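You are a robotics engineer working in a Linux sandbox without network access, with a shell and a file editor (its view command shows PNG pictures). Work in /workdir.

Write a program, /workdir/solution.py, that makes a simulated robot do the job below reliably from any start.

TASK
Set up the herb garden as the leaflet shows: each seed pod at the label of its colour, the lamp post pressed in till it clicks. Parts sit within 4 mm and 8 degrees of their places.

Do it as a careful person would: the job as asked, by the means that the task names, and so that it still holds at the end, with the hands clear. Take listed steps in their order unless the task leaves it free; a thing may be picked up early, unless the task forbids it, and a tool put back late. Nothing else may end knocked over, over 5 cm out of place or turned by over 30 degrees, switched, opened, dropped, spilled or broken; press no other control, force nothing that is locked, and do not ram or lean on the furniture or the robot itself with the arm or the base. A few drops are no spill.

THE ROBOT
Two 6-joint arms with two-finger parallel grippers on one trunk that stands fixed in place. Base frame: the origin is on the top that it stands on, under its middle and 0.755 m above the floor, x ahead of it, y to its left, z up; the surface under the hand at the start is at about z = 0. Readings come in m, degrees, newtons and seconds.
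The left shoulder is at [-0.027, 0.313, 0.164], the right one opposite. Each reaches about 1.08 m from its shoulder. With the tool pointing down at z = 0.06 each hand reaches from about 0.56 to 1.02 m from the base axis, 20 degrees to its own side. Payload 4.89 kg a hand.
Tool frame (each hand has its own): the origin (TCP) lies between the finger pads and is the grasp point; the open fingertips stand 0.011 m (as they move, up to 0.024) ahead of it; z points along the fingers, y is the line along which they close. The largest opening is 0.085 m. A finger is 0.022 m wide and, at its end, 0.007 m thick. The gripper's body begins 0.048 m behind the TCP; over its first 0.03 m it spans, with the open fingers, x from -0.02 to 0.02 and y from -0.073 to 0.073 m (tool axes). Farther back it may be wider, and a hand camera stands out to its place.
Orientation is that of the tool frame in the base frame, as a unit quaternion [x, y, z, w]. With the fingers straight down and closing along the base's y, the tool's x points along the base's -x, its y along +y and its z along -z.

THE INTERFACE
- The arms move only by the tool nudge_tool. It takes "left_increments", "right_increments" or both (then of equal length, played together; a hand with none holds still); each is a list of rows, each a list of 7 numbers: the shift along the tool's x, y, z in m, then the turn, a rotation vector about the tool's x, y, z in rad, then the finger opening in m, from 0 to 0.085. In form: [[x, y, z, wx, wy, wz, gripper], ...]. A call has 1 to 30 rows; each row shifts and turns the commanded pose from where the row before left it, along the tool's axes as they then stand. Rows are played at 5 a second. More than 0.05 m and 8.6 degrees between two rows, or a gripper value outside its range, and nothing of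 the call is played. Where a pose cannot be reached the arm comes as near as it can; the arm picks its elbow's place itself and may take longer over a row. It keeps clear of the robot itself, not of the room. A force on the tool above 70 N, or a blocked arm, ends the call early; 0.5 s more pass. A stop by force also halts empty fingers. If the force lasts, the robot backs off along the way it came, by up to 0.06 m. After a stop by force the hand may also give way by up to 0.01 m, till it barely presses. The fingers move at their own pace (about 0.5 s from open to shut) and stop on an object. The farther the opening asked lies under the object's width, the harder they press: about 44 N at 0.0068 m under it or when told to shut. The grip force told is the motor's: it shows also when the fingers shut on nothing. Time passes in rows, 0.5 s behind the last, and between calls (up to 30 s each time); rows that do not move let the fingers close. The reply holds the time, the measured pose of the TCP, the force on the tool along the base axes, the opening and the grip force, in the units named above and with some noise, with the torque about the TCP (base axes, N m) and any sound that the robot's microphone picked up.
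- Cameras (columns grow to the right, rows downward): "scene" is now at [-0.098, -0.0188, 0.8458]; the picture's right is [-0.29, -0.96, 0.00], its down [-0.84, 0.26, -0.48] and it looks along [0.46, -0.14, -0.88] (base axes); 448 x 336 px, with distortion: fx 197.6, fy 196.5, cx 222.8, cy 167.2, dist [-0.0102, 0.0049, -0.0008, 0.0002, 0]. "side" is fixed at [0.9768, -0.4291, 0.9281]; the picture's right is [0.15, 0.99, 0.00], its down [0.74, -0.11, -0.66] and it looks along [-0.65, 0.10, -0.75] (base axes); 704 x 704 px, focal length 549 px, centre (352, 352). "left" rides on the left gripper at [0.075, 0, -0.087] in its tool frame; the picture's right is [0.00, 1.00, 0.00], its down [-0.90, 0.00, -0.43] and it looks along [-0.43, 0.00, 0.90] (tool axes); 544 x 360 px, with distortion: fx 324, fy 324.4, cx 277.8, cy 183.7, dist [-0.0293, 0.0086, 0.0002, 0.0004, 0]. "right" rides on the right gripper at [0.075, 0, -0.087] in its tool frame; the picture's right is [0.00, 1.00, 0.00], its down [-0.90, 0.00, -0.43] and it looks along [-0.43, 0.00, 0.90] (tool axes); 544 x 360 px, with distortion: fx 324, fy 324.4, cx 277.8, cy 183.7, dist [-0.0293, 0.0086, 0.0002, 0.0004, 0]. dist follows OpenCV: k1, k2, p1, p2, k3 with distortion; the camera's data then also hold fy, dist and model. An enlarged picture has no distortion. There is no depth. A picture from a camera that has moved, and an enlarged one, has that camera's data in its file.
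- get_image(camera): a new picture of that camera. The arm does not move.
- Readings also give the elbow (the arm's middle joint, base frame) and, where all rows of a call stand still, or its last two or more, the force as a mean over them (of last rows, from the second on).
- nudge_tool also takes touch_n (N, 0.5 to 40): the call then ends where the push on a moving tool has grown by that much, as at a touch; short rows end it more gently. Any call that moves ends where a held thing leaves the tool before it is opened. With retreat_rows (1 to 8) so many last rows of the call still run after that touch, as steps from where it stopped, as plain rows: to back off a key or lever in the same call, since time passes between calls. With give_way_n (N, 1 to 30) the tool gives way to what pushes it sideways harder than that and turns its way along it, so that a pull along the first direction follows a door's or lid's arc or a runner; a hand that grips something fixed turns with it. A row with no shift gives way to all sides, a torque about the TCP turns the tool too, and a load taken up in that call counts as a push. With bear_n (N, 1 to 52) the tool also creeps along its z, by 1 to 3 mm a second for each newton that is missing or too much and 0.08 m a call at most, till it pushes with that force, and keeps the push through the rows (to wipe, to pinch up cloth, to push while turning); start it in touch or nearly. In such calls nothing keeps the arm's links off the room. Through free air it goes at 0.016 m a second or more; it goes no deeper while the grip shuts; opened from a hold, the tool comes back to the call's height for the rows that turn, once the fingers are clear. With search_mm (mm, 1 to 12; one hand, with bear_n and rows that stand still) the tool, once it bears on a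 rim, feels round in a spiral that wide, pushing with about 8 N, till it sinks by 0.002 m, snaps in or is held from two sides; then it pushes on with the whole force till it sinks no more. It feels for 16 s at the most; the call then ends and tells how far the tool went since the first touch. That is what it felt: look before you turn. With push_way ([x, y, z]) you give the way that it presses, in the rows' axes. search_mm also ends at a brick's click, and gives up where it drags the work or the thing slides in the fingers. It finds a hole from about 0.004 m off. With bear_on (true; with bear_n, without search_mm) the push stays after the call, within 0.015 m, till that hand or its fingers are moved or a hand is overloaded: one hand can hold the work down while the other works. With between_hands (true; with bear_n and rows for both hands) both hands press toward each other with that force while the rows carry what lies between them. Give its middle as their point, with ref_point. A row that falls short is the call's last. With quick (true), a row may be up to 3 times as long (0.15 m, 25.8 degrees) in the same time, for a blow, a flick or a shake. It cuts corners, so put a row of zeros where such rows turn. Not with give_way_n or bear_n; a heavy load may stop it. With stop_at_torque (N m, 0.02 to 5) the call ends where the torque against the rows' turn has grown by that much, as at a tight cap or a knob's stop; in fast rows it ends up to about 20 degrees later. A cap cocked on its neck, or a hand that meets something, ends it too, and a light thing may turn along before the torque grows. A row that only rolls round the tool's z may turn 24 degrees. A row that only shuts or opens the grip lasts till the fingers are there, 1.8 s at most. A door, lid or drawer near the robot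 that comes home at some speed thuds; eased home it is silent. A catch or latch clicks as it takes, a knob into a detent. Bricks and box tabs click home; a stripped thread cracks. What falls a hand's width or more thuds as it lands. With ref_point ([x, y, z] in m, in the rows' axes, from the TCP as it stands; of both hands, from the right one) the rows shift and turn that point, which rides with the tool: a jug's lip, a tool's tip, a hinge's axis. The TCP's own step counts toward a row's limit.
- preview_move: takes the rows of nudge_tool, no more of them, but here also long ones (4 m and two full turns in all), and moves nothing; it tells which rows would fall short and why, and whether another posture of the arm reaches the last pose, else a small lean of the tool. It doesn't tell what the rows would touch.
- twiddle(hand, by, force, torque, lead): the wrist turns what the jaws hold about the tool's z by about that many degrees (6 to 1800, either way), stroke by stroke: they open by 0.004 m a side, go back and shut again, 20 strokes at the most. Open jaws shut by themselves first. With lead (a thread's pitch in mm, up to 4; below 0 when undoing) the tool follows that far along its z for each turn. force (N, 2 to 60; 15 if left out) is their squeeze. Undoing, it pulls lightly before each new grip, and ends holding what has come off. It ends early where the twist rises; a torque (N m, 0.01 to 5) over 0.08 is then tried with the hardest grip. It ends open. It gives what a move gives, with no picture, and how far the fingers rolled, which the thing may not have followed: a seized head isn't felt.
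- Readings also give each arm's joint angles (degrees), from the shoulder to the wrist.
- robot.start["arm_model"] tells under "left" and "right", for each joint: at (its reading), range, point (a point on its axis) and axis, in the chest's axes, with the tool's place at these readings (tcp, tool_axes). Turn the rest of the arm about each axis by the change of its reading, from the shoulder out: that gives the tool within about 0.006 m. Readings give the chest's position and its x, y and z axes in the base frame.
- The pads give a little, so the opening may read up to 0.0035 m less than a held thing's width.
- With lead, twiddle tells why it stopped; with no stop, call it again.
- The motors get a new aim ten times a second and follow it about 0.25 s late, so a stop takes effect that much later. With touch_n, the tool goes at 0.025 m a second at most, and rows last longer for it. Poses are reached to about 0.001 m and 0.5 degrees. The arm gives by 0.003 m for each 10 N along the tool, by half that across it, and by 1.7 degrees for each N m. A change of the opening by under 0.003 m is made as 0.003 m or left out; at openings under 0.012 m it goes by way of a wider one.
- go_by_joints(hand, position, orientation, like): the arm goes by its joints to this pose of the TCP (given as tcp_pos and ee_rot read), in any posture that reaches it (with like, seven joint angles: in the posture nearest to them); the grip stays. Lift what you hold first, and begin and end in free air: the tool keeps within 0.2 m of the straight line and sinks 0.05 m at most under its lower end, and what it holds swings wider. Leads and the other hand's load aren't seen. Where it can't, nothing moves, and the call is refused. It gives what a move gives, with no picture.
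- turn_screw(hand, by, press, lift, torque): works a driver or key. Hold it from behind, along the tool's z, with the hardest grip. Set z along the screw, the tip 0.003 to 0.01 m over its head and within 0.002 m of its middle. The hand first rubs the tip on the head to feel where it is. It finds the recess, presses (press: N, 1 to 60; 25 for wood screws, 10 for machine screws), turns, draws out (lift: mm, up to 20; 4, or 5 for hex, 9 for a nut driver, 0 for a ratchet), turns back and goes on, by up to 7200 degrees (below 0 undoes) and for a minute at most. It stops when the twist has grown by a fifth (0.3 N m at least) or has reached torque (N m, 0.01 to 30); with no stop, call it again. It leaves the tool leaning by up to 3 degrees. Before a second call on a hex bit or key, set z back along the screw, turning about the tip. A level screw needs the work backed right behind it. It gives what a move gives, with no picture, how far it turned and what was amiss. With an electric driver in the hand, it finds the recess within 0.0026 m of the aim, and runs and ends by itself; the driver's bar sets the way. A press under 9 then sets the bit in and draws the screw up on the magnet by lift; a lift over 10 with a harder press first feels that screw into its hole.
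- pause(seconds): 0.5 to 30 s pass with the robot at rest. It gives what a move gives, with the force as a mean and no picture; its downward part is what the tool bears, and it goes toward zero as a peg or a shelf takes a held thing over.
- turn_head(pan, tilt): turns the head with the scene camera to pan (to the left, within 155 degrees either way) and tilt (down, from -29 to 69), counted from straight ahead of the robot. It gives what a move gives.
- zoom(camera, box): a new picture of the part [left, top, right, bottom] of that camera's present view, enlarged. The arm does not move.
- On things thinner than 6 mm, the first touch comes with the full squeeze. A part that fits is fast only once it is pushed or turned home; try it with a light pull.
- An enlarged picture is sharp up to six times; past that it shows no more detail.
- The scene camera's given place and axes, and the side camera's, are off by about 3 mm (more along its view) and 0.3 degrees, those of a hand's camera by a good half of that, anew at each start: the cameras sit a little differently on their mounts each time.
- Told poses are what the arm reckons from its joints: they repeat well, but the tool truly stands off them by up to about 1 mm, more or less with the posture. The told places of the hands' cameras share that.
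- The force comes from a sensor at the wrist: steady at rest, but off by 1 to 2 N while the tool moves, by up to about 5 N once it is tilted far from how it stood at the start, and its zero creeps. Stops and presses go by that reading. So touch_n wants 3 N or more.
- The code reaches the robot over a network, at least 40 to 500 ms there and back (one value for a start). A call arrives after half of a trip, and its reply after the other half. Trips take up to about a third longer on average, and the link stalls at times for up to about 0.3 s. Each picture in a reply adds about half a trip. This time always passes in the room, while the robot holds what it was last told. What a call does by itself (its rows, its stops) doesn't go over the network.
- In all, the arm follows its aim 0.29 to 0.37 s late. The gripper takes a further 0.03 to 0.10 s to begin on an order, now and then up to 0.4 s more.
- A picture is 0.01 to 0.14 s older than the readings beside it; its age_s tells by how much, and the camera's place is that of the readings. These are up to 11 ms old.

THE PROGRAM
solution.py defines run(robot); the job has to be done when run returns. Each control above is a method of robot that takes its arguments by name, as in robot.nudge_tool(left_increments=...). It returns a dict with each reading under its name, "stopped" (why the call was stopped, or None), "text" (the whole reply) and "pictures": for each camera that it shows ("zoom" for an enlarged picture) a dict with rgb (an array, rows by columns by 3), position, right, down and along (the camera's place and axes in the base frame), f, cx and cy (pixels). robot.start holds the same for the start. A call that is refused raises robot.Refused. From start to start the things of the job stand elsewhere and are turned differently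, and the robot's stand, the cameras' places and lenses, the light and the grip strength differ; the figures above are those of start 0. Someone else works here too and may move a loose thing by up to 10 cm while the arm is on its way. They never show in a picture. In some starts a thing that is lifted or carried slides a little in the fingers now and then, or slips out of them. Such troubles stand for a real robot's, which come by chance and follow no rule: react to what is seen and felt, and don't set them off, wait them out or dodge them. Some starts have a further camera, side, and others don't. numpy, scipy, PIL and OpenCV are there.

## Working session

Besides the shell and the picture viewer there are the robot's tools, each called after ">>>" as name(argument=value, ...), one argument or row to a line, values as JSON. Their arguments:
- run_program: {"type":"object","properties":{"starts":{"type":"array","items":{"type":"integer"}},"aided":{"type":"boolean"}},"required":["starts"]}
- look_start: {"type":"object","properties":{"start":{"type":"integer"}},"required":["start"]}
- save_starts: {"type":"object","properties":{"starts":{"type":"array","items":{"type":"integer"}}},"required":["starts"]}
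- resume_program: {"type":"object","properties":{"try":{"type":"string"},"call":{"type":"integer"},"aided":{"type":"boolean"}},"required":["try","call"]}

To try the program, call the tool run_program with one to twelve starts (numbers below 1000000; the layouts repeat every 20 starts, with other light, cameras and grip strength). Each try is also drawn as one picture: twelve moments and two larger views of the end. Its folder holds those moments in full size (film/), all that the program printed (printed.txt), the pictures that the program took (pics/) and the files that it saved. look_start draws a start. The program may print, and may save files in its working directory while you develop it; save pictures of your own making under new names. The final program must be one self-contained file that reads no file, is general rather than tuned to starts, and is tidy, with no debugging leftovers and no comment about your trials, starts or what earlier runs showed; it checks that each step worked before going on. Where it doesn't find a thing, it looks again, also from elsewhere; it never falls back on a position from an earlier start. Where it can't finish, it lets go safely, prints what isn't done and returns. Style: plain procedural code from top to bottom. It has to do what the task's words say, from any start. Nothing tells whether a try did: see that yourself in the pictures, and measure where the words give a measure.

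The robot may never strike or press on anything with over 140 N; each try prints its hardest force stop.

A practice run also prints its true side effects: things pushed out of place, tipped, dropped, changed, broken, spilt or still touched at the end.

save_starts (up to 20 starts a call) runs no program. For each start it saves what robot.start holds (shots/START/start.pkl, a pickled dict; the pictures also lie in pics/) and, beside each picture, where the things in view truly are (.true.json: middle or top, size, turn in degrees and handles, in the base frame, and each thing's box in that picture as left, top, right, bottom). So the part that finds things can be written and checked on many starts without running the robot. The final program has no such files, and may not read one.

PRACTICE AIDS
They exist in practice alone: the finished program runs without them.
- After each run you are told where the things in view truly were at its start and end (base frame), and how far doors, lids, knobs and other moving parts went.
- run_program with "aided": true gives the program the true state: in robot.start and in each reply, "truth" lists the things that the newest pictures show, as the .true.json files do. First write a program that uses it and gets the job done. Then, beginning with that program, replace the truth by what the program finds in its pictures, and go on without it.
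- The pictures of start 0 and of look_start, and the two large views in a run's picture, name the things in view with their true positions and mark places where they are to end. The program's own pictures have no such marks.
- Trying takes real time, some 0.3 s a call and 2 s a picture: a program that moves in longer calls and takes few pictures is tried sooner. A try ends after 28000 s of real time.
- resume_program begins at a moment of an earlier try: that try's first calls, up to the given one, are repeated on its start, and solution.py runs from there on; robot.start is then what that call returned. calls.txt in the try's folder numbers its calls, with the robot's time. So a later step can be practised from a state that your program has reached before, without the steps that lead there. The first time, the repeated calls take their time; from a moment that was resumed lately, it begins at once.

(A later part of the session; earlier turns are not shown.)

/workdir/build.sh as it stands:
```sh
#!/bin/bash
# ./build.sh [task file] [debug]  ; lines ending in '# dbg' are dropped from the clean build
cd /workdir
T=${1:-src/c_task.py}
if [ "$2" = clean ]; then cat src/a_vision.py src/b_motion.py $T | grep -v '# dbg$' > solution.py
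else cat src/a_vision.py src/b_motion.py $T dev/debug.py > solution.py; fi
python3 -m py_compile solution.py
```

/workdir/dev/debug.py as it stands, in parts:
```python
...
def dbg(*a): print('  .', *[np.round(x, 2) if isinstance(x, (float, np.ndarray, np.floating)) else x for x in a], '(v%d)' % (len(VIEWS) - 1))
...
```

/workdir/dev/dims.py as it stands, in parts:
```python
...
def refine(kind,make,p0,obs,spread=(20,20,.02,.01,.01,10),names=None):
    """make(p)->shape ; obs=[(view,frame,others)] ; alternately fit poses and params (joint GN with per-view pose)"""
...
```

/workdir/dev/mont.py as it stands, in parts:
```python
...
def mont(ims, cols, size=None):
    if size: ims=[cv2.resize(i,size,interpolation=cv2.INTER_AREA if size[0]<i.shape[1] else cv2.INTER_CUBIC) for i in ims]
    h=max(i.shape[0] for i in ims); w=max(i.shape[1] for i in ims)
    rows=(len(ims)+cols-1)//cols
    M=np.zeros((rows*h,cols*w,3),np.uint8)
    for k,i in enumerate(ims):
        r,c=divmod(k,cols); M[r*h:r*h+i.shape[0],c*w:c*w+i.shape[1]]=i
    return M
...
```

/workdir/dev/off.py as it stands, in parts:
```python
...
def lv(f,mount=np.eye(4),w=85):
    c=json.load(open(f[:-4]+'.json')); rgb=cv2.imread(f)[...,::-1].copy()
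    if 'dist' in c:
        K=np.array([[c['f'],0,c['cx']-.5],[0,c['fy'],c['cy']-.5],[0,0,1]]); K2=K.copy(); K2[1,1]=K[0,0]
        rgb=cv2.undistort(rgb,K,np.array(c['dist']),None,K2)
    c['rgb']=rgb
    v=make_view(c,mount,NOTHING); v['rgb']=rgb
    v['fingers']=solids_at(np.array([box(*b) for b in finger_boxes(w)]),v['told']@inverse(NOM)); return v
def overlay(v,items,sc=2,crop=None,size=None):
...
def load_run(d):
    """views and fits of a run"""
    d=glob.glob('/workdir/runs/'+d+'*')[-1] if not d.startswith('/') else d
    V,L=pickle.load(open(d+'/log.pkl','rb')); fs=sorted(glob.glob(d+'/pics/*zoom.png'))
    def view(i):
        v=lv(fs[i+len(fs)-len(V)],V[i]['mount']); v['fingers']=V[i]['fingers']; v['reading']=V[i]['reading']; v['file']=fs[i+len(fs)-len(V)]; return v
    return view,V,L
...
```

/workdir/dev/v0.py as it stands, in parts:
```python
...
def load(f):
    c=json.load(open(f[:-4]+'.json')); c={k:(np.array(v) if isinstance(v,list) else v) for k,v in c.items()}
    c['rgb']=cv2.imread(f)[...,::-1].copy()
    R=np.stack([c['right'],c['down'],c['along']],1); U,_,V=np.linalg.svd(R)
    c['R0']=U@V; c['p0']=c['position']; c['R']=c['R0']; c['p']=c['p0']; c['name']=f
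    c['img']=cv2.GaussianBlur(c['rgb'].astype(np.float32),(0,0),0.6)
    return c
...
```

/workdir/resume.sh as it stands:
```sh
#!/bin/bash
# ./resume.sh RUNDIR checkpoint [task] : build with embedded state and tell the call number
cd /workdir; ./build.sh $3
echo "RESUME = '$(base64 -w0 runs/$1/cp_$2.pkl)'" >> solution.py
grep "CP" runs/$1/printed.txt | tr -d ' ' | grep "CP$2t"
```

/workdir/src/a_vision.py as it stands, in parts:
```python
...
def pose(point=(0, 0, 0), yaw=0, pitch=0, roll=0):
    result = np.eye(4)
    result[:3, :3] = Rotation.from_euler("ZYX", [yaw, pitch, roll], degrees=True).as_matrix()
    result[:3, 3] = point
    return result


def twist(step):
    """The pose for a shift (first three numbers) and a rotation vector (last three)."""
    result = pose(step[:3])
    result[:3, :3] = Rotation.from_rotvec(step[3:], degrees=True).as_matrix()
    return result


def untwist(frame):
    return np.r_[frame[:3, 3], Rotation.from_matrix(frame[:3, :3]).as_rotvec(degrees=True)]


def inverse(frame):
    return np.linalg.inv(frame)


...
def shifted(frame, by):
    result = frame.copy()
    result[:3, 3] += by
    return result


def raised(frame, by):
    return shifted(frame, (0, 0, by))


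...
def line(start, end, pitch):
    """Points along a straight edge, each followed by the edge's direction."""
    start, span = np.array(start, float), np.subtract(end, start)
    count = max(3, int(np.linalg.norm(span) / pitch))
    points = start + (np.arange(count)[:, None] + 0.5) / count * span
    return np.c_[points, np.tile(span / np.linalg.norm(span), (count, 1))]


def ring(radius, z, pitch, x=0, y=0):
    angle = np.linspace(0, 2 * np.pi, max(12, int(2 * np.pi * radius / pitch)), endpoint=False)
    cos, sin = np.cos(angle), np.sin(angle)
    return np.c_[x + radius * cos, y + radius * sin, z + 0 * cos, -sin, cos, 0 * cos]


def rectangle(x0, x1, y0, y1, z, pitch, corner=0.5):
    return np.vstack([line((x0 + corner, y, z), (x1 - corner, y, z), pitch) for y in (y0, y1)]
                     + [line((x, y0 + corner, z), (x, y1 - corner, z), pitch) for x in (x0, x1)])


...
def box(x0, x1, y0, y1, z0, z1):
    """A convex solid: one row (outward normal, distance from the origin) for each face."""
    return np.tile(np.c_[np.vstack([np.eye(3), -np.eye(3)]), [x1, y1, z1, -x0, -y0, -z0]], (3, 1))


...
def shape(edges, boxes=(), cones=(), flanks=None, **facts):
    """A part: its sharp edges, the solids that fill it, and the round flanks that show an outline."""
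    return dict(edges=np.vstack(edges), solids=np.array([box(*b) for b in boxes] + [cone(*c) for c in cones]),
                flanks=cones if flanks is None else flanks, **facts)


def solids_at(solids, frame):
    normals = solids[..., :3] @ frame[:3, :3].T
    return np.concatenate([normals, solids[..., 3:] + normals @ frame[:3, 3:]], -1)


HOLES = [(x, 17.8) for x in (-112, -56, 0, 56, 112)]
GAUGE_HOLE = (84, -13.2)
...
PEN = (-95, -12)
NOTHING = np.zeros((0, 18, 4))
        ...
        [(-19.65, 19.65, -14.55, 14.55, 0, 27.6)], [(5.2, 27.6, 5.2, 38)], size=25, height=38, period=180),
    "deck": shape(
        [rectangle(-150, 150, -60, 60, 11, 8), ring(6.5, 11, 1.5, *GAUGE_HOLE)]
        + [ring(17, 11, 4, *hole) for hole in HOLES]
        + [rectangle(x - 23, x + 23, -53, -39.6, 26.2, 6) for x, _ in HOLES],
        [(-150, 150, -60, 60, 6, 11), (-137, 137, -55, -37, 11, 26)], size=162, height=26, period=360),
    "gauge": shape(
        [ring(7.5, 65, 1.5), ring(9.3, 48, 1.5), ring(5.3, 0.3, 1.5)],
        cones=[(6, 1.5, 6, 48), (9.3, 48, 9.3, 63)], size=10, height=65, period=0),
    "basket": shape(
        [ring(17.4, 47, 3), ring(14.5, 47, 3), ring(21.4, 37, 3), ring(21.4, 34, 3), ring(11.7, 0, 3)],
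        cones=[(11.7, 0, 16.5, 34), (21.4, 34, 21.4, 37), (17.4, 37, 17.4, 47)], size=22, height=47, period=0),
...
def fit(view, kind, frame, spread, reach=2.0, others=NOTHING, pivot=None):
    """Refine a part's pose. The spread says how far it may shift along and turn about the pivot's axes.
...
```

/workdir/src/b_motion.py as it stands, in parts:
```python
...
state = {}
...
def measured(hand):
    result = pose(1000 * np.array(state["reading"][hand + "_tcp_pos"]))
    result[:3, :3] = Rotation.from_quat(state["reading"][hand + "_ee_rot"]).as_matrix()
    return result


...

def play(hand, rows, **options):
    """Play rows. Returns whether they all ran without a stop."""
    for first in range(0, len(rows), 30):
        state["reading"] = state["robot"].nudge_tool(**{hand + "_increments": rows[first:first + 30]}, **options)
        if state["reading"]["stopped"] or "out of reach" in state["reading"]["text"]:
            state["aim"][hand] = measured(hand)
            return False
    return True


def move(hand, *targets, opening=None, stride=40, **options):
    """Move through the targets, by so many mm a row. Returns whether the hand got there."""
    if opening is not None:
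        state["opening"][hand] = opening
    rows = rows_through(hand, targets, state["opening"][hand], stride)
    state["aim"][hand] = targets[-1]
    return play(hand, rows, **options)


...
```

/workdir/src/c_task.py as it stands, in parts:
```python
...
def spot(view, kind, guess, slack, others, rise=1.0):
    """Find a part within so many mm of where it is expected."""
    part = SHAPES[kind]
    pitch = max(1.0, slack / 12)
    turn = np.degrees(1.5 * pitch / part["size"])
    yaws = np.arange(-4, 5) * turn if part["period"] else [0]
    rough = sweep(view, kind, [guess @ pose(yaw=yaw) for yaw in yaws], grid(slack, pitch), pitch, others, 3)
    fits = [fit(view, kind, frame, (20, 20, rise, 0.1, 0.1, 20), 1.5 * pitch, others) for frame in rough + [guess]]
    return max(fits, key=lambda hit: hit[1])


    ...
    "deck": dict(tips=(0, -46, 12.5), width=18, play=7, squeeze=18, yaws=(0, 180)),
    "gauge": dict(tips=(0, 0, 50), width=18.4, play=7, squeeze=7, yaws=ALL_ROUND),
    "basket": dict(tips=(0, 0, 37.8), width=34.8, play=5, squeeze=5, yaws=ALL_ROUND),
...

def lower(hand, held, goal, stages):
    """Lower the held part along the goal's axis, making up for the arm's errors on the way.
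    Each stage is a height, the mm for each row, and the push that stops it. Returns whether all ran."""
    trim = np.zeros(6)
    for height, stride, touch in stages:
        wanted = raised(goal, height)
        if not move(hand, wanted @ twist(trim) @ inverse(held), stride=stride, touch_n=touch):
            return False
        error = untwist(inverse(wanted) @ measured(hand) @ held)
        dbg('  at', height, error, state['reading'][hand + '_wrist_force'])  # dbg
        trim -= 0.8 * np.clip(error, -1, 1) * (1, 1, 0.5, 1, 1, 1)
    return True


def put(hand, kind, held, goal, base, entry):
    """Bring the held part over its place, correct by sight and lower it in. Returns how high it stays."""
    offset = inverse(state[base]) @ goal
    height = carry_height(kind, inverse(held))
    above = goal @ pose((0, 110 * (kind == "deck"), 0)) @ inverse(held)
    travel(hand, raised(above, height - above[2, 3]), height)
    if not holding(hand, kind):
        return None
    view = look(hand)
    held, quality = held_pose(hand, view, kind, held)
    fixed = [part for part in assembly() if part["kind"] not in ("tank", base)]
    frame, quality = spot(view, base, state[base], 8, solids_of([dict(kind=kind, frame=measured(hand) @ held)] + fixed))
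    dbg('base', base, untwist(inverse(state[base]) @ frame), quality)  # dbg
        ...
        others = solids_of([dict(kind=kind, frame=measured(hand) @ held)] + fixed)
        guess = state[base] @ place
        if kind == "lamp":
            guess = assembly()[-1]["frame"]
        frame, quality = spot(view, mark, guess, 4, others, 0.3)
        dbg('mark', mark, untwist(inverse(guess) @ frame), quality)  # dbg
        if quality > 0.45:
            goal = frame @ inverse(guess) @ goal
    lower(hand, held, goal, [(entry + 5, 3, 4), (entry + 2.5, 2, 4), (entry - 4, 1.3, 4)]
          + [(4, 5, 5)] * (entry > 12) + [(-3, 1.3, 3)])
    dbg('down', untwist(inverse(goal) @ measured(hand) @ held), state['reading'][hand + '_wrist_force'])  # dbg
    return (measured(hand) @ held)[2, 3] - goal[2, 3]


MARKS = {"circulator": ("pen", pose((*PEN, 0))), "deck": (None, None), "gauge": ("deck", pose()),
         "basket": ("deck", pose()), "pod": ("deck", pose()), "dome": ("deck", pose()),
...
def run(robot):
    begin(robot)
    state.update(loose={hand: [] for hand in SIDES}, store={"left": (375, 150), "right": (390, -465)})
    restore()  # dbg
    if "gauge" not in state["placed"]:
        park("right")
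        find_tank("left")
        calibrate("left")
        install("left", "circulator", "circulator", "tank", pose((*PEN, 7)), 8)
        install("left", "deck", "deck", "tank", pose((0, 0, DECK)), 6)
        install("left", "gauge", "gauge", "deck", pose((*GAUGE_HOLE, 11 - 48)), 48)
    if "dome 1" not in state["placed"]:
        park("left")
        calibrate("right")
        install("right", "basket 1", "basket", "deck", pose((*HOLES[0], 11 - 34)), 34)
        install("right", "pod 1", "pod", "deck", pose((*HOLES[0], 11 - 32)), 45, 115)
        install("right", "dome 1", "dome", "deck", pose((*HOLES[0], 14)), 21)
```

View /workdir/tmp/a.png

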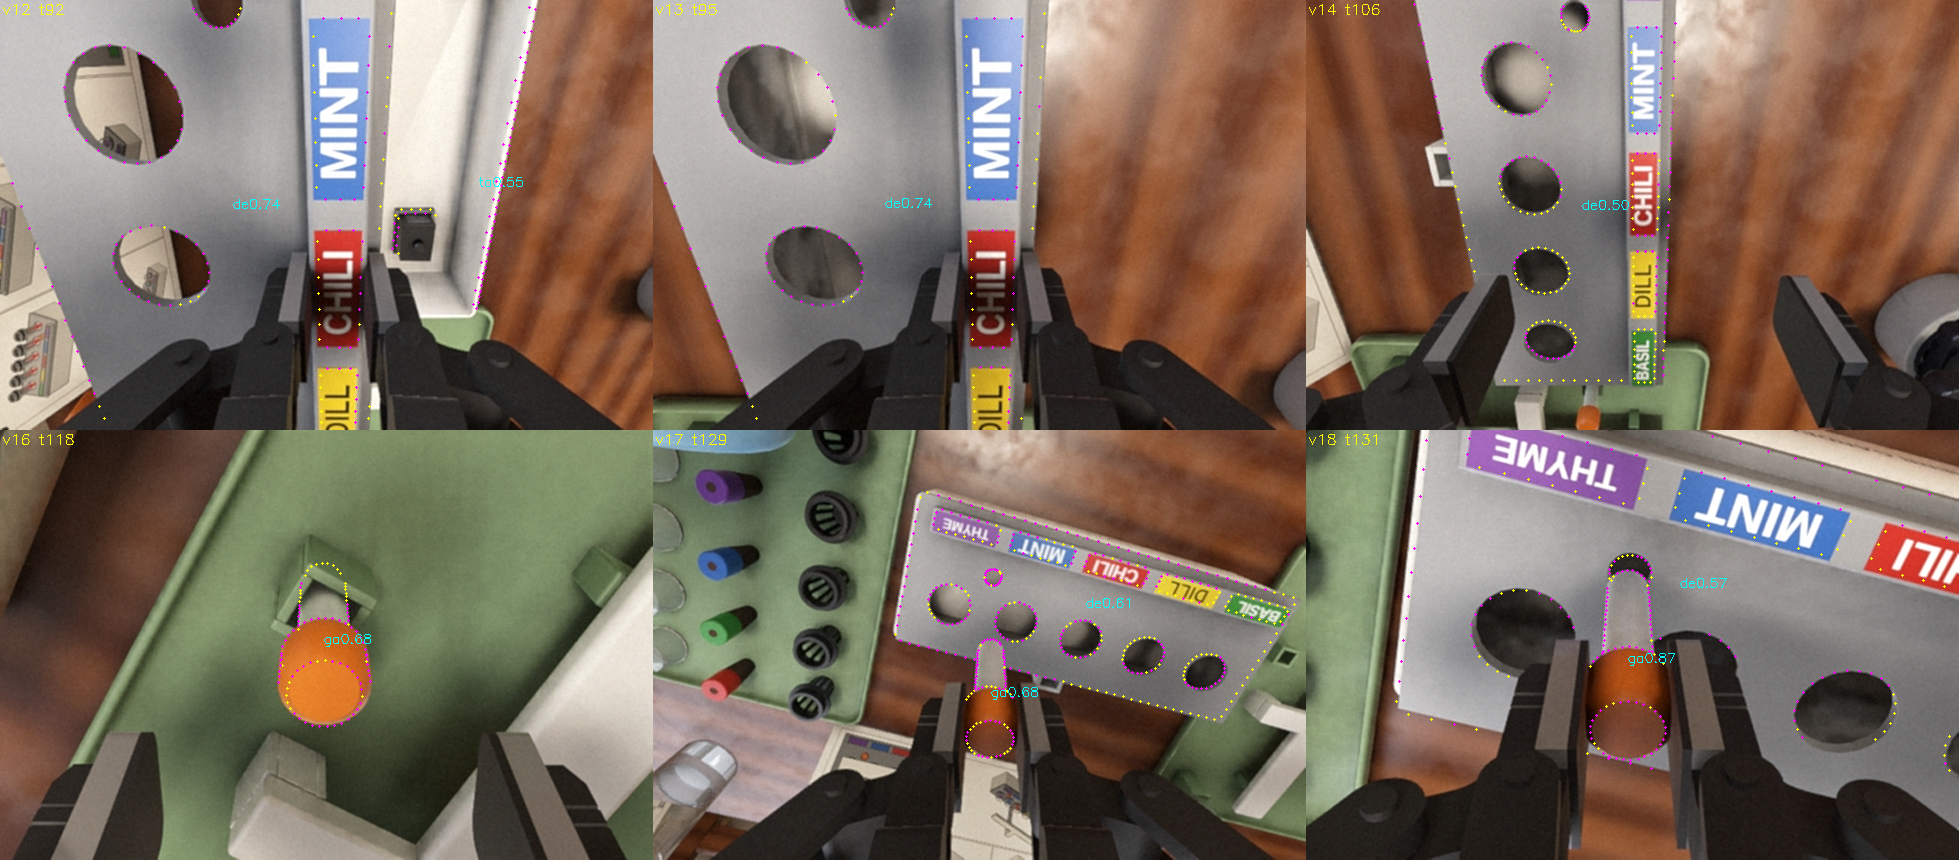

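```bash
cd /workdir/dev && cat > t8.py <<'EOF'
from dims import *
view,V,L=load_run('012_start0')
def tcp(v):
    r=v['reading']; h='left'; T=pose(1000*np.array(r[h+'_tcp_pos'])); T[:3,:3]=Rotation.from_quat(r[h+'_ee_rot']).as_matrix(); return T
g17=[e for e in L if e['view']==17 and e['kind']=='gauge'][0]['guess']; held=inverse(tcp(view(17)))@g17; print(untwist(held))
v=view(18); T=tcp(v)@held
a=overlay(v,[('gauge',T)],sc=4,crop=50,size=700)
v=view(16); T=[e for e in L if e['view']==16 and e['kind']=='gauge'][-1]['result']; b=overlay(v,[('gauge',T)],sc=4,crop=50,size=700)
v=view(13); T=[e for e in L if e['view']==13 and e['kind']=='deck'][-1]['result']; c=overlay(v,[('deck',T)],sc=3)[:700,100:1100]
cv2.imwrite('/workdir/tmp/a.png',np.hstack([a[:698],b[:698],c[:698]]))
EOF
python3 t8.py
```

```text
[ -0.29   0.56  70.48 -46.45 173.89  -1.06]
```

View /workdir/tmp/a.png

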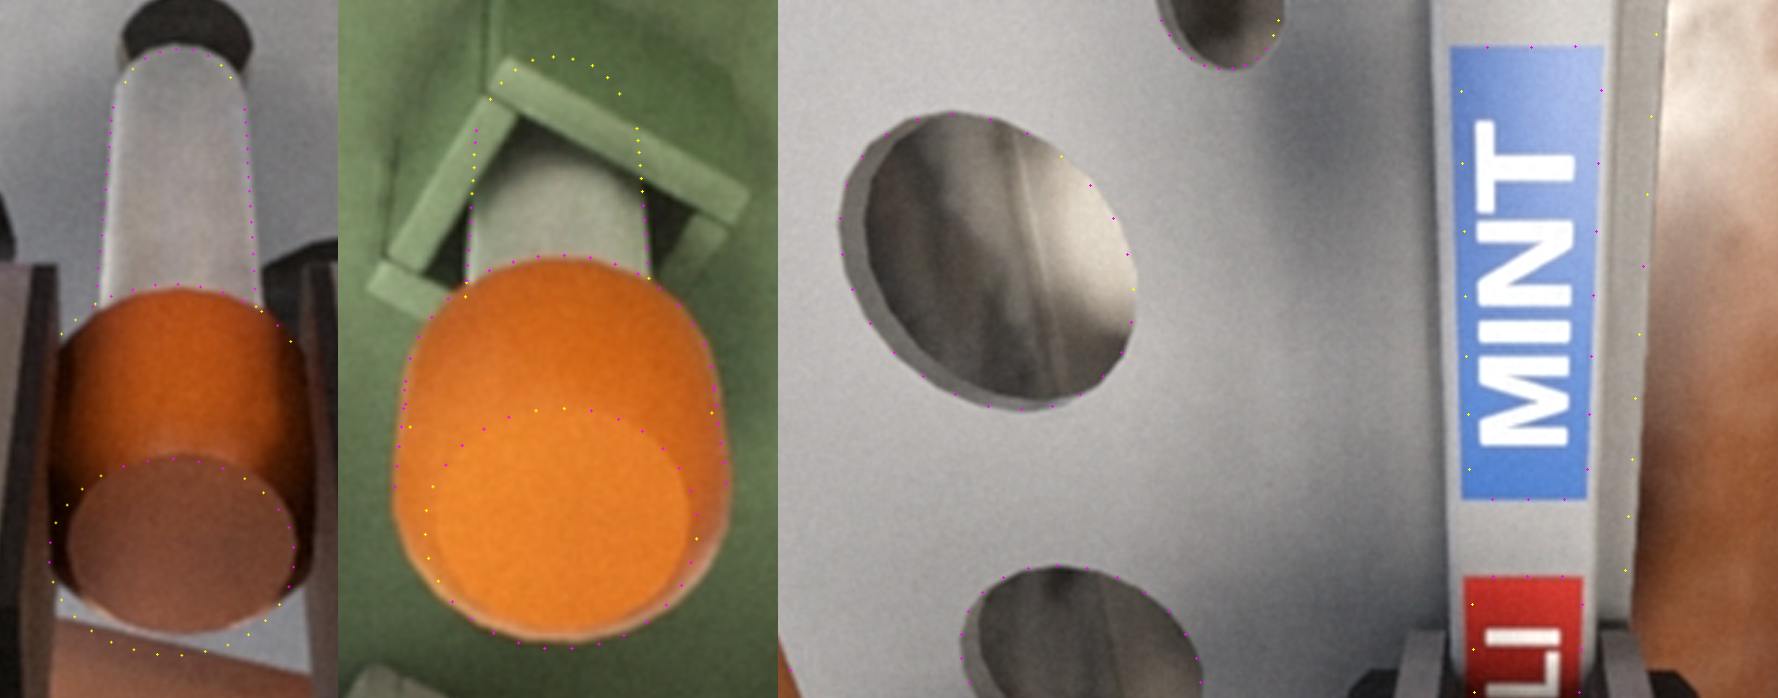

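```bash
cd /workdir/dev && cat > t8.py <<'EOF'
from dims import *
view,V,L=load_run('012_start0')
def tcp(v,h='left'):
    r=v['reading']; T=pose(1000*np.array(r[h+'_tcp_pos'])); T[:3,:3]=Rotation.from_quat(r[h+'_ee_rot']).as_matrix(); return T
last=lambda i,k,j=-1:[e for e in L if e['view']==i and e['kind']==k][j]
held=inverse(tcp(view(17)))@last(17,'gauge',0)['guess']
T16=last(16,'gauge')['result']; holder=solids_at(np.array([box(-14,14,-14,14,0,24)]),T16)
obs=[(view(16),T16,holder)]+[(view(i),tcp(view(i))@held,NOTHING) for i in (17,18)]
mk=lambda p:shape([ring(p[0],65,1.5),ring(p[1],p[2],1.5),ring(p[3],0.5,1.5),ring(p[5],p[6],1.5)],cones=[(p[3],0.5,p[4],3),(p[4],3,p[4],48),(p[1],p[2],p[5],p[2]+1.5),(p[5],p[2]+1.5,p[5],p[6]),(p[5],p[6],p[0],65)],size=10,height=65,period=0)
fr=refine('gauge',mk,[6.9,8.8,48.5,5.5,6,9.3,61],obs,(2,2,.1,.5,.5,.1)); print([untwist(inverse(o[1])@f) for o,f in zip(obs,fr)])
ims=[overlay(o[0],[('gauge',f,'',o[2])],sc=4,crop=50,size=600) for o,f in zip(obs,fr)]
mk=lambda p:shape([rectangle(-p[0],p[0],-p[1],p[1],11,8,3),ring(p[2],11,1.5,p[3],p[4])]+[ring(p[5],11,4,x,p[6]) for x,_ in HOLES]+[rectangle(x-p[7],x+p[7],p[8]-p[9],p[8]+p[9],p[10],6) for x,_ in HOLES],[(-p[0],p[0],-p[1],p[1],6,11),(-137,137,-55,-37,11,26)],size=162,height=26,period=360)
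obs=[(view(i),last(i,'deck')['result'],NOTHING) for i in (5,10,11,12,13)]
cal=np.load('/workdir/tmp/cal0.npy')
obs+=[(lv(f'/workdir/runs/005_start0/pics/{n:03d}_left.png',twist(cal[0])),obs[0][1],NOTHING) for n in (14,17,20,22,25,27,30,37)]
fr=refine('deck',mk,[150,60,6.5,84,-13.2,17,17.8,23,-46,7,26.2],obs,(2,2,.3,.1,.1,.5))
cv2.imwrite('/workdir/tmp/a.png',mont(ims,3))
EOF
python3 t8.py
```

```text
gauge params [ 6.97  9.6  50.12  6.18  6.16  9.49 61.38] +- [0.03 0.07 0.18 0.07 0.03 0.07 0.1 ] q [0.79 0.66 0.83]
[array([ 0.56,  0.28,  0.1 ,  0.43, -0.97, -0.  ]), array([ 0.41,  0.11,  0.03, -0.06, -1.19, -0.02]), array([ 0.45,  0.33, -0.19,  0.11, -1.22, -0.01])]
deck params [148.2   60.23   6.81  84.09 -13.21  17.01  17.89  22.88 -46.01   7.88  25.91] +- [0.06 0.02 0.06 0.09 0.05 0.01 0.02 0.02 0.03 0.02 0.06] q [0.64 0.59 0.99 0.89 0.94 0.58 0.57 0.56 0.64 0.61 0.6  0.55 0.56]
```

View /workdir/tmp/a.png

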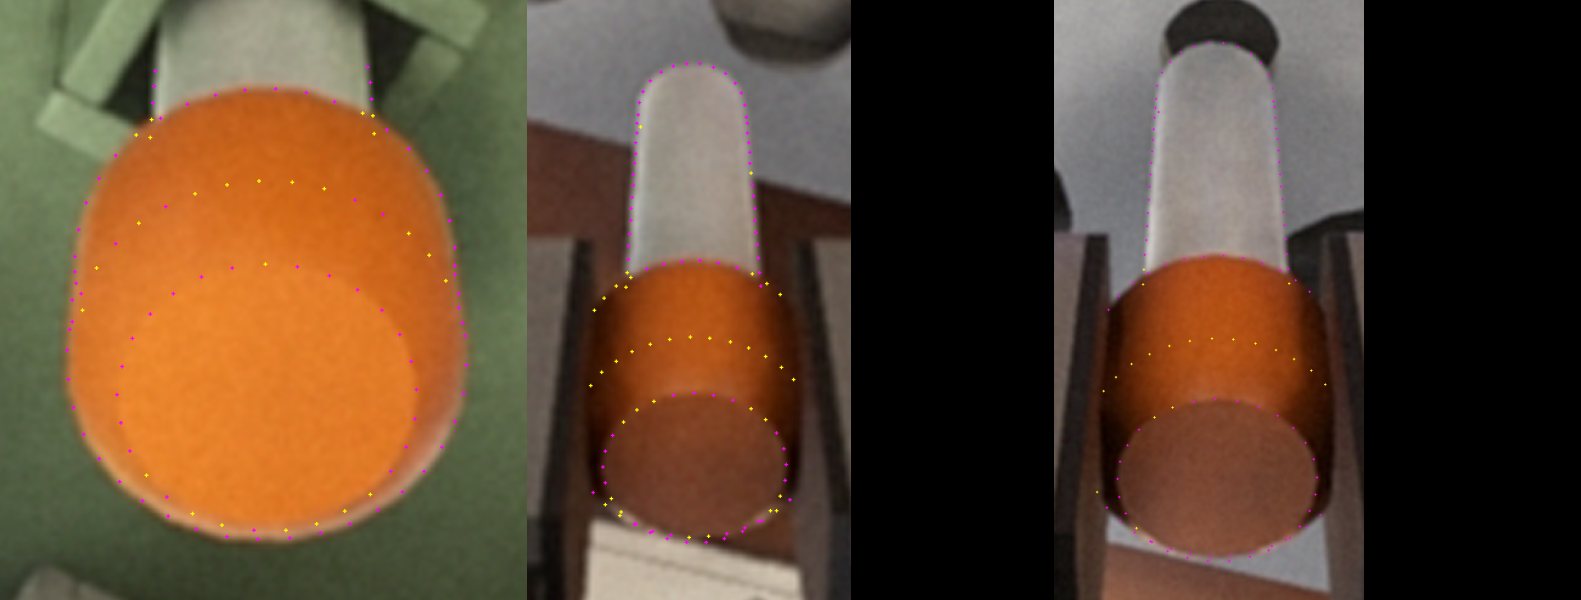

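```bash
cd /workdir/dev && python3 - <<'EOF'
s=open('t8.py').read(); s=s[:s.index("held=inverse")]
exec(s)
mk=lambda p:shape([rectangle(-p[0],p[0],-p[1],p[1],11,6,3),rectangle(-p[0],p[0],-p[1],p[1],6,12,3),ring(p[2],11,1.5,p[3],p[4])]+[ring(p[5],11,4,x,p[6]) for x,_ in HOLES]+[line((x+s*p[7],-52,26),(x+s*p[7],-40,26),3) for x,_ in HOLES for s in(1,-1)],[(-p[0],p[0],-p[1],p[1],6,11),(-137,137,-55,-37,11,26)],size=162,height=26,period=360)
obs=[(view(i),last(i,'deck')['result'],NOTHING) for i in (5,10,11,12,13)]
cal=np.load('/workdir/tmp/cal0.npy')
obs+=[(lv(f'/workdir/runs/005_start0/pics/{n:03d}_left.png',twist(cal[0])),obs[0][1],NOTHING) for n in (14,17,20,22,25,27,30,37)]
fr=refine('deck',mk,[150,60,6.8,84,-13.2,17,17.8,23],obs,(2,2,.3,.1,.1,.5))
print(np.array([untwist(inverse(obs[0][1])@f) for f in fr])[[0,1,2,5,6,7,8,9,10,11,12]])
EOF
```

```text
deck params [148.16  60.11   6.79  83.96 -13.16  17.01  17.75  22.85] +- [0.06 0.02 0.06 0.09 0.06 0.01 0.02 0.01] q [0.7  0.59 0.98 0.79 0.8  0.6  0.59 0.59 0.63 0.62 0.63 0.58 0.55]
[[ -0.59  -3.83  -0.56   0.08  -0.02  -2.15]
 [ 55.46  -6.35  -0.13   0.07  -0.08  -2.11]
 [-55.6   -2.79   0.47   0.24   0.01  -2.09]
 [ -0.43  -4.42   0.27   0.03   0.1   -2.14]
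 [ -0.39  -4.29   0.34   0.03   0.07  -2.14]
 [ -0.31  -4.41   0.33   0.02   0.09  -2.11]
 [ -0.18  -3.99   0.87   0.18   0.15  -2.06]
 [ -0.24  -4.28   0.38   0.03   0.07  -2.1 ]
 [ -0.23  -4.23   0.15   0.01   0.05  -2.07]
 [ -0.22  -4.8   -0.22   0.06   0.02  -2.14]
 [ -0.89  -4.08   0.06   0.07   0.08  -2.13]]
```

```bash
cd /workdir/dev && cat >> dims.py <<'EOF'
def tcp(v,h='left'):
    r=v['reading']; T=pose(1000*np.array(r[h+'_tcp_pos'])); T[:3,:3]=Rotation.from_quat(r[h+'_ee_rot']).as_matrix(); return T
def best(L,i,k): return max([e for e in L if e['view']==i and e['kind']==k],key=lambda e:e['q'])
EOF
python3 - <<'EOF'
from dims import *
view,V,L=load_run('012_start0')
mk=lambda p:shape([rectangle(-p[0],p[0],-p[1],p[1],11,6,3),rectangle(-p[0],p[0],-p[1],p[1],6,12,3),ring(p[2],11,1.5,p[3],p[4])]+[ring(p[5],11,4,x,p[6]) for x,_ in HOLES]+[line((x+s*p[7],-52,26),(x+s*p[7],-40,26),3) for x,_ in HOLES for s in(1,-1)],[(-p[0],p[0],-p[1],p[1],6,11),(-137,137,-55,-37,11,26)],size=162,height=26,period=360)
obs=[(view(i),best(L,i,'deck')['result'],NOTHING) for i in (5,10,11,12,13)]
cal=np.load('/workdir/tmp/cal0.npy')
obs+=[(lv(f'/workdir/runs/005_start0/pics/{n:03d}_left.png',twist(cal[0])),obs[0][1],NOTHING) for n in (14,17,20,22,25,27,30,37)]
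fr=refine('deck',mk,[150,60,6.8,84,-13.2,17,17.8,23],obs,(2,2,.3,.1,.1,.5))
print(np.array([untwist(inverse(obs[0][1])@f) for f in fr])[[0,1,2,5,6,7,8,9,10,11,12]])
EOF
```

```text
deck params [150.31  60.15   6.42  84.07 -13.25  16.98  17.78  22.86] +- [0.02 0.02 0.02 0.02 0.03 0.01 0.02 0.01] q [0.93 0.91 0.95 0.78 0.78 0.87 0.87 0.87 0.95 0.86 0.92 0.9  0.86]
[[ 0.01  0.05 -0.48  0.07  0.06 -0.01]
 [ 0.04 -0.35 -0.35  0.11  0.09 -0.03]
 [ 0.96 -0.89  0.19  0.22  0.03  0.  ]
 [ 0.24 -0.51  0.25  0.06 -0.04 -0.04]
 [ 0.26 -0.37  0.65  0.05 -0.07 -0.01]
 [ 0.32 -0.53  0.79  0.03  0.02  0.01]
 [ 0.48 -0.2   0.97  0.19  0.13  0.05]
 [ 0.36 -0.43  0.78  0.04  0.03  0.01]
 [ 0.35 -0.34  0.5   0.04  0.08  0.03]
 [ 0.4  -0.63  0.25  0.11  0.03 -0.02]
 [-0.41 -0.23  0.04  0.09  0.25 -0.01]]
```

```bash
cd /workdir && python3 - <<'EOF'
s=open('src/a_vision.py').read()
old=s[s.index('    "deck": shape('):s.index('    "basket": shape(')]
new='''    "deck": shape(
        [rectangle(-150.2, 150.2, -60.1, 60.1, 11, 6, corner=3), rectangle(-150.2, 150.2, -60.1, 60.1, 6, 18, corner=3),
         ring(6.7, 11, 1.2, *GAUGE_HOLE)]
        + [ring(17, 11, 3.5, *hole) for hole in HOLES]
        + [line((x + side, -52, 26), (x + side, -40, 26), 3) for x, _ in HOLES for side in (-22.9, 22.9)],
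        [(-150.2, 150.2, -60.1, 60.1, 6, 11), (-137, 137, -55, -37, 11, 26)], size=162, height=26, period=360),
    "gauge": shape(
        [ring(7, 65, 1.2), ring(9.5, 50, 1.5), ring(6.1, 0.3, 1.2), ring(9.4, 61.4, 3)],
        cones=[(6.12, 0, 6.12, 50), (9.5, 50, 9.5, 61.4), (9.5, 61.4, 7, 65)], size=10, height=65, period=0),
'''
s=s.replace(old,new)
open('src/a_vision.py','w').write(s)

s=open('src/b_motion.py').read()
old=s[s.index('def play('):s.index('def move(')]
new='''def play(hand, rows, **options):
    """Play rows, and draw the pose that is taken to be commanded toward the measured one.
    Returns whether all rows ran without a stop."""
    done = True
    for first in range(0, len(rows), 30):
        state["reading"] = state["robot"].nudge_tool(**{hand + "_increments": rows[first:first + 30]}, **options)
        if state["reading"]["stopped"] or "out of reach" in state["reading"]["text"]:
            done = False
            break
    shift, turn = untwist(inverse(state["aim"][hand]) @ measured(hand)).reshape(2, 3)
    state["aim"][hand] = state["aim"][hand] @ twist(np.r_[shift * (0.6 if done and np.linalg.norm(shift) < 1.5 else 1),
                                                          turn * (0.3 if np.linalg.norm(turn) < 0.8 else 1)])
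    return done


'''
s=s.replace(old,new)
open('src/b_motion.py','w').write(s)

s=open('src/c_task.py').read()
old=s[s.index('def lower('):s.index('def put(')]
new='''def lower(hand, held, goal, entry):
    """Line the held part up over its goal and lower it till it rests. Returns how high it stays."""
    clear = True
    for height in (entry + 5, entry + 2):
        clear = clear and move(hand, raised(goal, height) @ inverse(held), stride=2.5, touch_n=4)
        dbg('  at', height, untwist(inverse(goal) @ measured(hand) @ held), state['reading'][hand + '_wrist_force'])  # dbg
    for height, stride, touch in [(entry - 4, 1.3, 5)] + [(4, 5, 7)] * (entry > 12) + [(-2.5, 1.3, 4)]:
        drop = height - (inverse(goal) @ measured(hand) @ held)[2, 3]
        clear = clear and move(hand, raised(state["aim"][hand], drop), stride=stride, touch_n=touch)
        dbg('  at', height, untwist(inverse(goal) @ measured(hand) @ held), state['reading'][hand + '_wrist_force'])  # dbg
    return (inverse(goal) @ measured(hand) @ held)[2, 3]


'''
s=s.replace(old,new)
old=s[s.index('    lower(hand, held, goal, [(entry'):s.index('MARKS = {')]
s=s.replace(old,'    return lower(hand, held, goal, entry)\n\n\n')
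s=s.replace('''    fits = [fit(view, kind, frame, (20, 20, rise, 0.1, 0.1, 20), 1.5 * pitch, others) for frame in rough + [guess]]
    return max(fits, key=lambda hit: hit[1])''','''    fits = [fit(view, kind, frame, (2, 2, rise, 0.1, 0.1, 3), 1.5 * pitch, others) for frame in [guess] + rough]
    return max(fits, key=lambda hit: hit[1] + 0.06 * (hit is fits[0]))''')
s=s.replace('''above = goal @ pose((0, 110 * (kind == "deck"), 0)) @ inverse(held)''','''above = goal @ inverse(held)
    if kind == "deck":
        above = shifted(above, 90 * goal[:3, 1] + 60 * above[:3, 0])''')
s=s.replace('pose((*GAUGE_HOLE, 11 - 48)), 48','pose((*GAUGE_HOLE, 11 - 50)), 50').replace('dict(tips=(0, 0, 50), width=18.4','dict(tips=(0, 0, 51), width=18.8')
s=s.replace('pose((*PEN, 7)), 8','pose((*PEN, 7.5)), 7.5')
open('src/c_task.py','w').write(s)
EOF
./resume.sh 012_start0 circulator; grep -n " 63\.\| 64\." runs/012_start0/calls.txt
```

```text
CPcirculatort=63.8
39:39 63.8 s nudge_tool
40:40 64.0 s zoom
41:41 64.2 s preview_move
```

>>> resume_program(
  try="runs/012_start0",
  call=40,
)

```text
start 0: the program ran to its end; ended at 305 s after 147 calls; force stops 0; side effects: none; picture: runs/013_start0/film.png
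truly, at the start (base frame, m): herb garden tank middle [0.334, -0.156, 0.038], turned -88.0 degrees; water circulator middle [0.25, 0.067, 0.025], turned 0.0 degrees; planting deck middle [0.375, 0.231, 0.019], turned -180.0 degrees; water gauge middle [0.315, 0.067, 0.039], turned -90.0 degrees; net basket middle [0.247, -0.38, 0.03], turned -90.0 degrees; sprouting dome middle [0.247, -0.55, 0.024], turned -90.0 degrees; net basket middle [0.311, -0.38, 0.03], turned -90.0 degrees; sprouting dome middle [0.311, -0.55, 0.024], turned -90.0 degrees; net basket middle [0.375, -0.38, 0.03], turned -90.0 degrees; sprouting dome middle [0.375, -0.55, 0.024], turned -90.0 degrees; net basket middle [0.439, -0.38, 0.03], turned -90.0 degrees; sprouting dome middle [0.439, -0.55, 0.024], turned -90.0 degrees; net basket middle [0.503, -0.38, 0.03], turned -90.0 degrees; sprouting dome middle [0.503, -0.55, 0.024], turned -90.0 degrees; green seed pod middle [0.439, -0.465, 0.034], turned -90.0 degrees; yellow seed pod middle [0.247, -0.465, 0.034], turned -90.0 degrees
truly, at the end (base frame, m): herb garden tank middle [0.334, -0.156, 0.038], turned -88.0 degrees; water circulator middle [0.307, -0.062, 0.027], turned -89.0 degrees; planting deck middle [0.321, -0.157, 0.082], turned -88.0 degrees; water gauge middle [0.311, -0.241, 0.064], turned -102.0 degrees; net basket middle [0.247, -0.38, 0.03], turned -90.0 degrees; sprouting dome middle [0.247, -0.55, 0.024], turned -90.0 degrees; net basket middle [0.311, -0.38, 0.03], turned -90.0 degrees; sprouting dome middle [0.311, -0.55, 0.024], turned -90.0 degrees; net basket middle [0.375, -0.38, 0.03], turned -90.0 degrees; sprouting dome middle [0.375, -0.55, 0.024], turned -90.0 degrees; net basket middle [0.439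, -0.38, 0.03], turned -90.0 degrees; sprouting dome middle [0.439, -0.55, 0.024], turned -90.0 degrees; net basket middle [0.337, -0.045, 0.071], turned -89.0 degrees; sprouting dome middle [0.337, -0.045, 0.102], turned -89.0 degrees; green seed pod middle [0.337, -0.045, 0.079], turned -103.0 degrees; yellow seed pod middle [0.247, -0.465, 0.034], turned -90.0 degrees
8] stopped in row 6 (right hand): TOUCH
  .   at -2.5 [ 0.34 -0.01  0.68  0.18 -0.02  0.  ] [-1.0, 0.4, 0.8] (v22)
  . check [ 0.62  0.09  0.92  0.01 -0.01  0.  ] 0.8 (v23)
  CP basket 1 t=233.8
pod 1
  . plan pod at [ 439.19 -464.78    6.13] lean, room [0.   8.   4.28] turns 27.25 -50.46 (v24)
  . hover pod [ 438.13 -464.94    7.92] moved [-1.06 -0.16  1.78  0.03  0.09 -0.01] 0.95 (v25)
  . pinned [ 438.8  -464.9     6.04] 0.95 (v25)
  . grip 24.7 16.8 [ 0.11  0.05 -0.56  0.04  0.09  0.14] [-0.3, 0.0, 0.5] (v25)
  . in hand [ 0.34 -0.02 -0.59  0.19  0.1  -0.  ] [0.82 0.82 0.8  0.79] (v26)
  . base deck [ 0.06  0.03 -0.18  0.02 -0.02  0.01] 0.94 (v26)
  . in hand [-0.29  0.2  -0.04  0.18  0.08 -0.  ] [0.89 0.89 0.89 0.9 ] (v27)
  . mark deck [ 0.11  0.56 -0.03 -0.02  0.    0.08] 0.4 (v27)
  .   at 50 [-0.62 -0.73 50.08 -0.23  0.21  0.  ] [-1.2, -0.5, 0.8] (v27)
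  .   at 47 [ 0.38 -0.72 46.58 -0.28 -0.37 -0.  ] [-1.1, 0.1, 1.0] (v27)
  .   at 41 [ 0.17 -0.67 41.28 -0.28 -0.37 -0.  ] [-1.2, -0.2, 0.7] (v27)
  .   at 4 [ 0.77 -0.63  4.08 -0.28 -0.37 -0.  ] [-0.7, 0.1, 0.9] (v27)
    [right t=265] [336.1 -45.2 121.9] [-0.9, -0.3, 1.2] stopped in row 4 (right hand): TOUCH
  .   at -2.5 [ 0.68 -0.66  2.88 -0.28 -0.37 -0.  ] [-0.9, -0.3, 1.2] (v27)
  . check [-0.47 -1.58  7.09  0.01 -0.   -0.  ] 0.77 (v28)
  CP pod 1 t=269.1
dome 1
  . plan dome at [ 503.37 -550.61    6.09] lean, room [0 8 8] turns 33.25 -35.46 (v29)
  . hover dome [ 501.39 -549.76   10.36] moved [-1.98  0.85  4.27  0.   -0.04  0.01] 0.9 (v30)
  . pinned [ 503.03 -549.88    6.01] 0.58 (v30)
  . grip 42.2 25.6 [-0.01  0.09  0.    0.35  0.07  0.01] [-1.1, -0.2, 0.6] (v30)
  . in hand [ 1.32  0.51 -2.75  0.15 -0.27  0.04] [0.87 0.86 0.72 0.68] (v31)
  . base deck [-0.28  0.04  0.19 -0.01 -0.   -0.03] 0.97 (v31)
  . in hand [ 0.42 -0.16 -1.01  0.01  0.38 -0.01] [0.81 0.8  0.8  0.79] (v32)
  . mark deck [ 0.07 -0.09  0.06  0.    0.   -0.14] 0.31 (v32)
  .   at 26 [ 0.31  0.31 26.    0.19  0.04  0.01] [-0.6, -0.2, 0.1] (v32)
  .   at 23 [ 0.09 -0.48 22.6   0.19  0.04  0.01] [-1.0, -0.1, 0.1] (v32)
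  .   at 17 [-0.8  -0.06 18.    0.19  0.04  0.01] [-0.2, -0.3, 0.7] (v32)
  .   at 4 [ 0.09 -0.74  3.5   0.07  0.04  0.01] [-0.7, 0.4, 0.6] (v32)
    [right t=300] [338.1 -45.2 116.6] [-0.4, 0.5, 1.1] stopped in row 3 (right hand): TOUCH
  .   at -2.5 [ 0.19 -0.59  3.5   0.19  0.04  0.01] [-0.4, 0.5, 1.1] (v32)
  . check [ 0.8   3.85 -2.25 -0.01 -0.01 -0.01] 0.72 (v33)
  CP dome 1 t=305.0
END cpu 18 views 34
```

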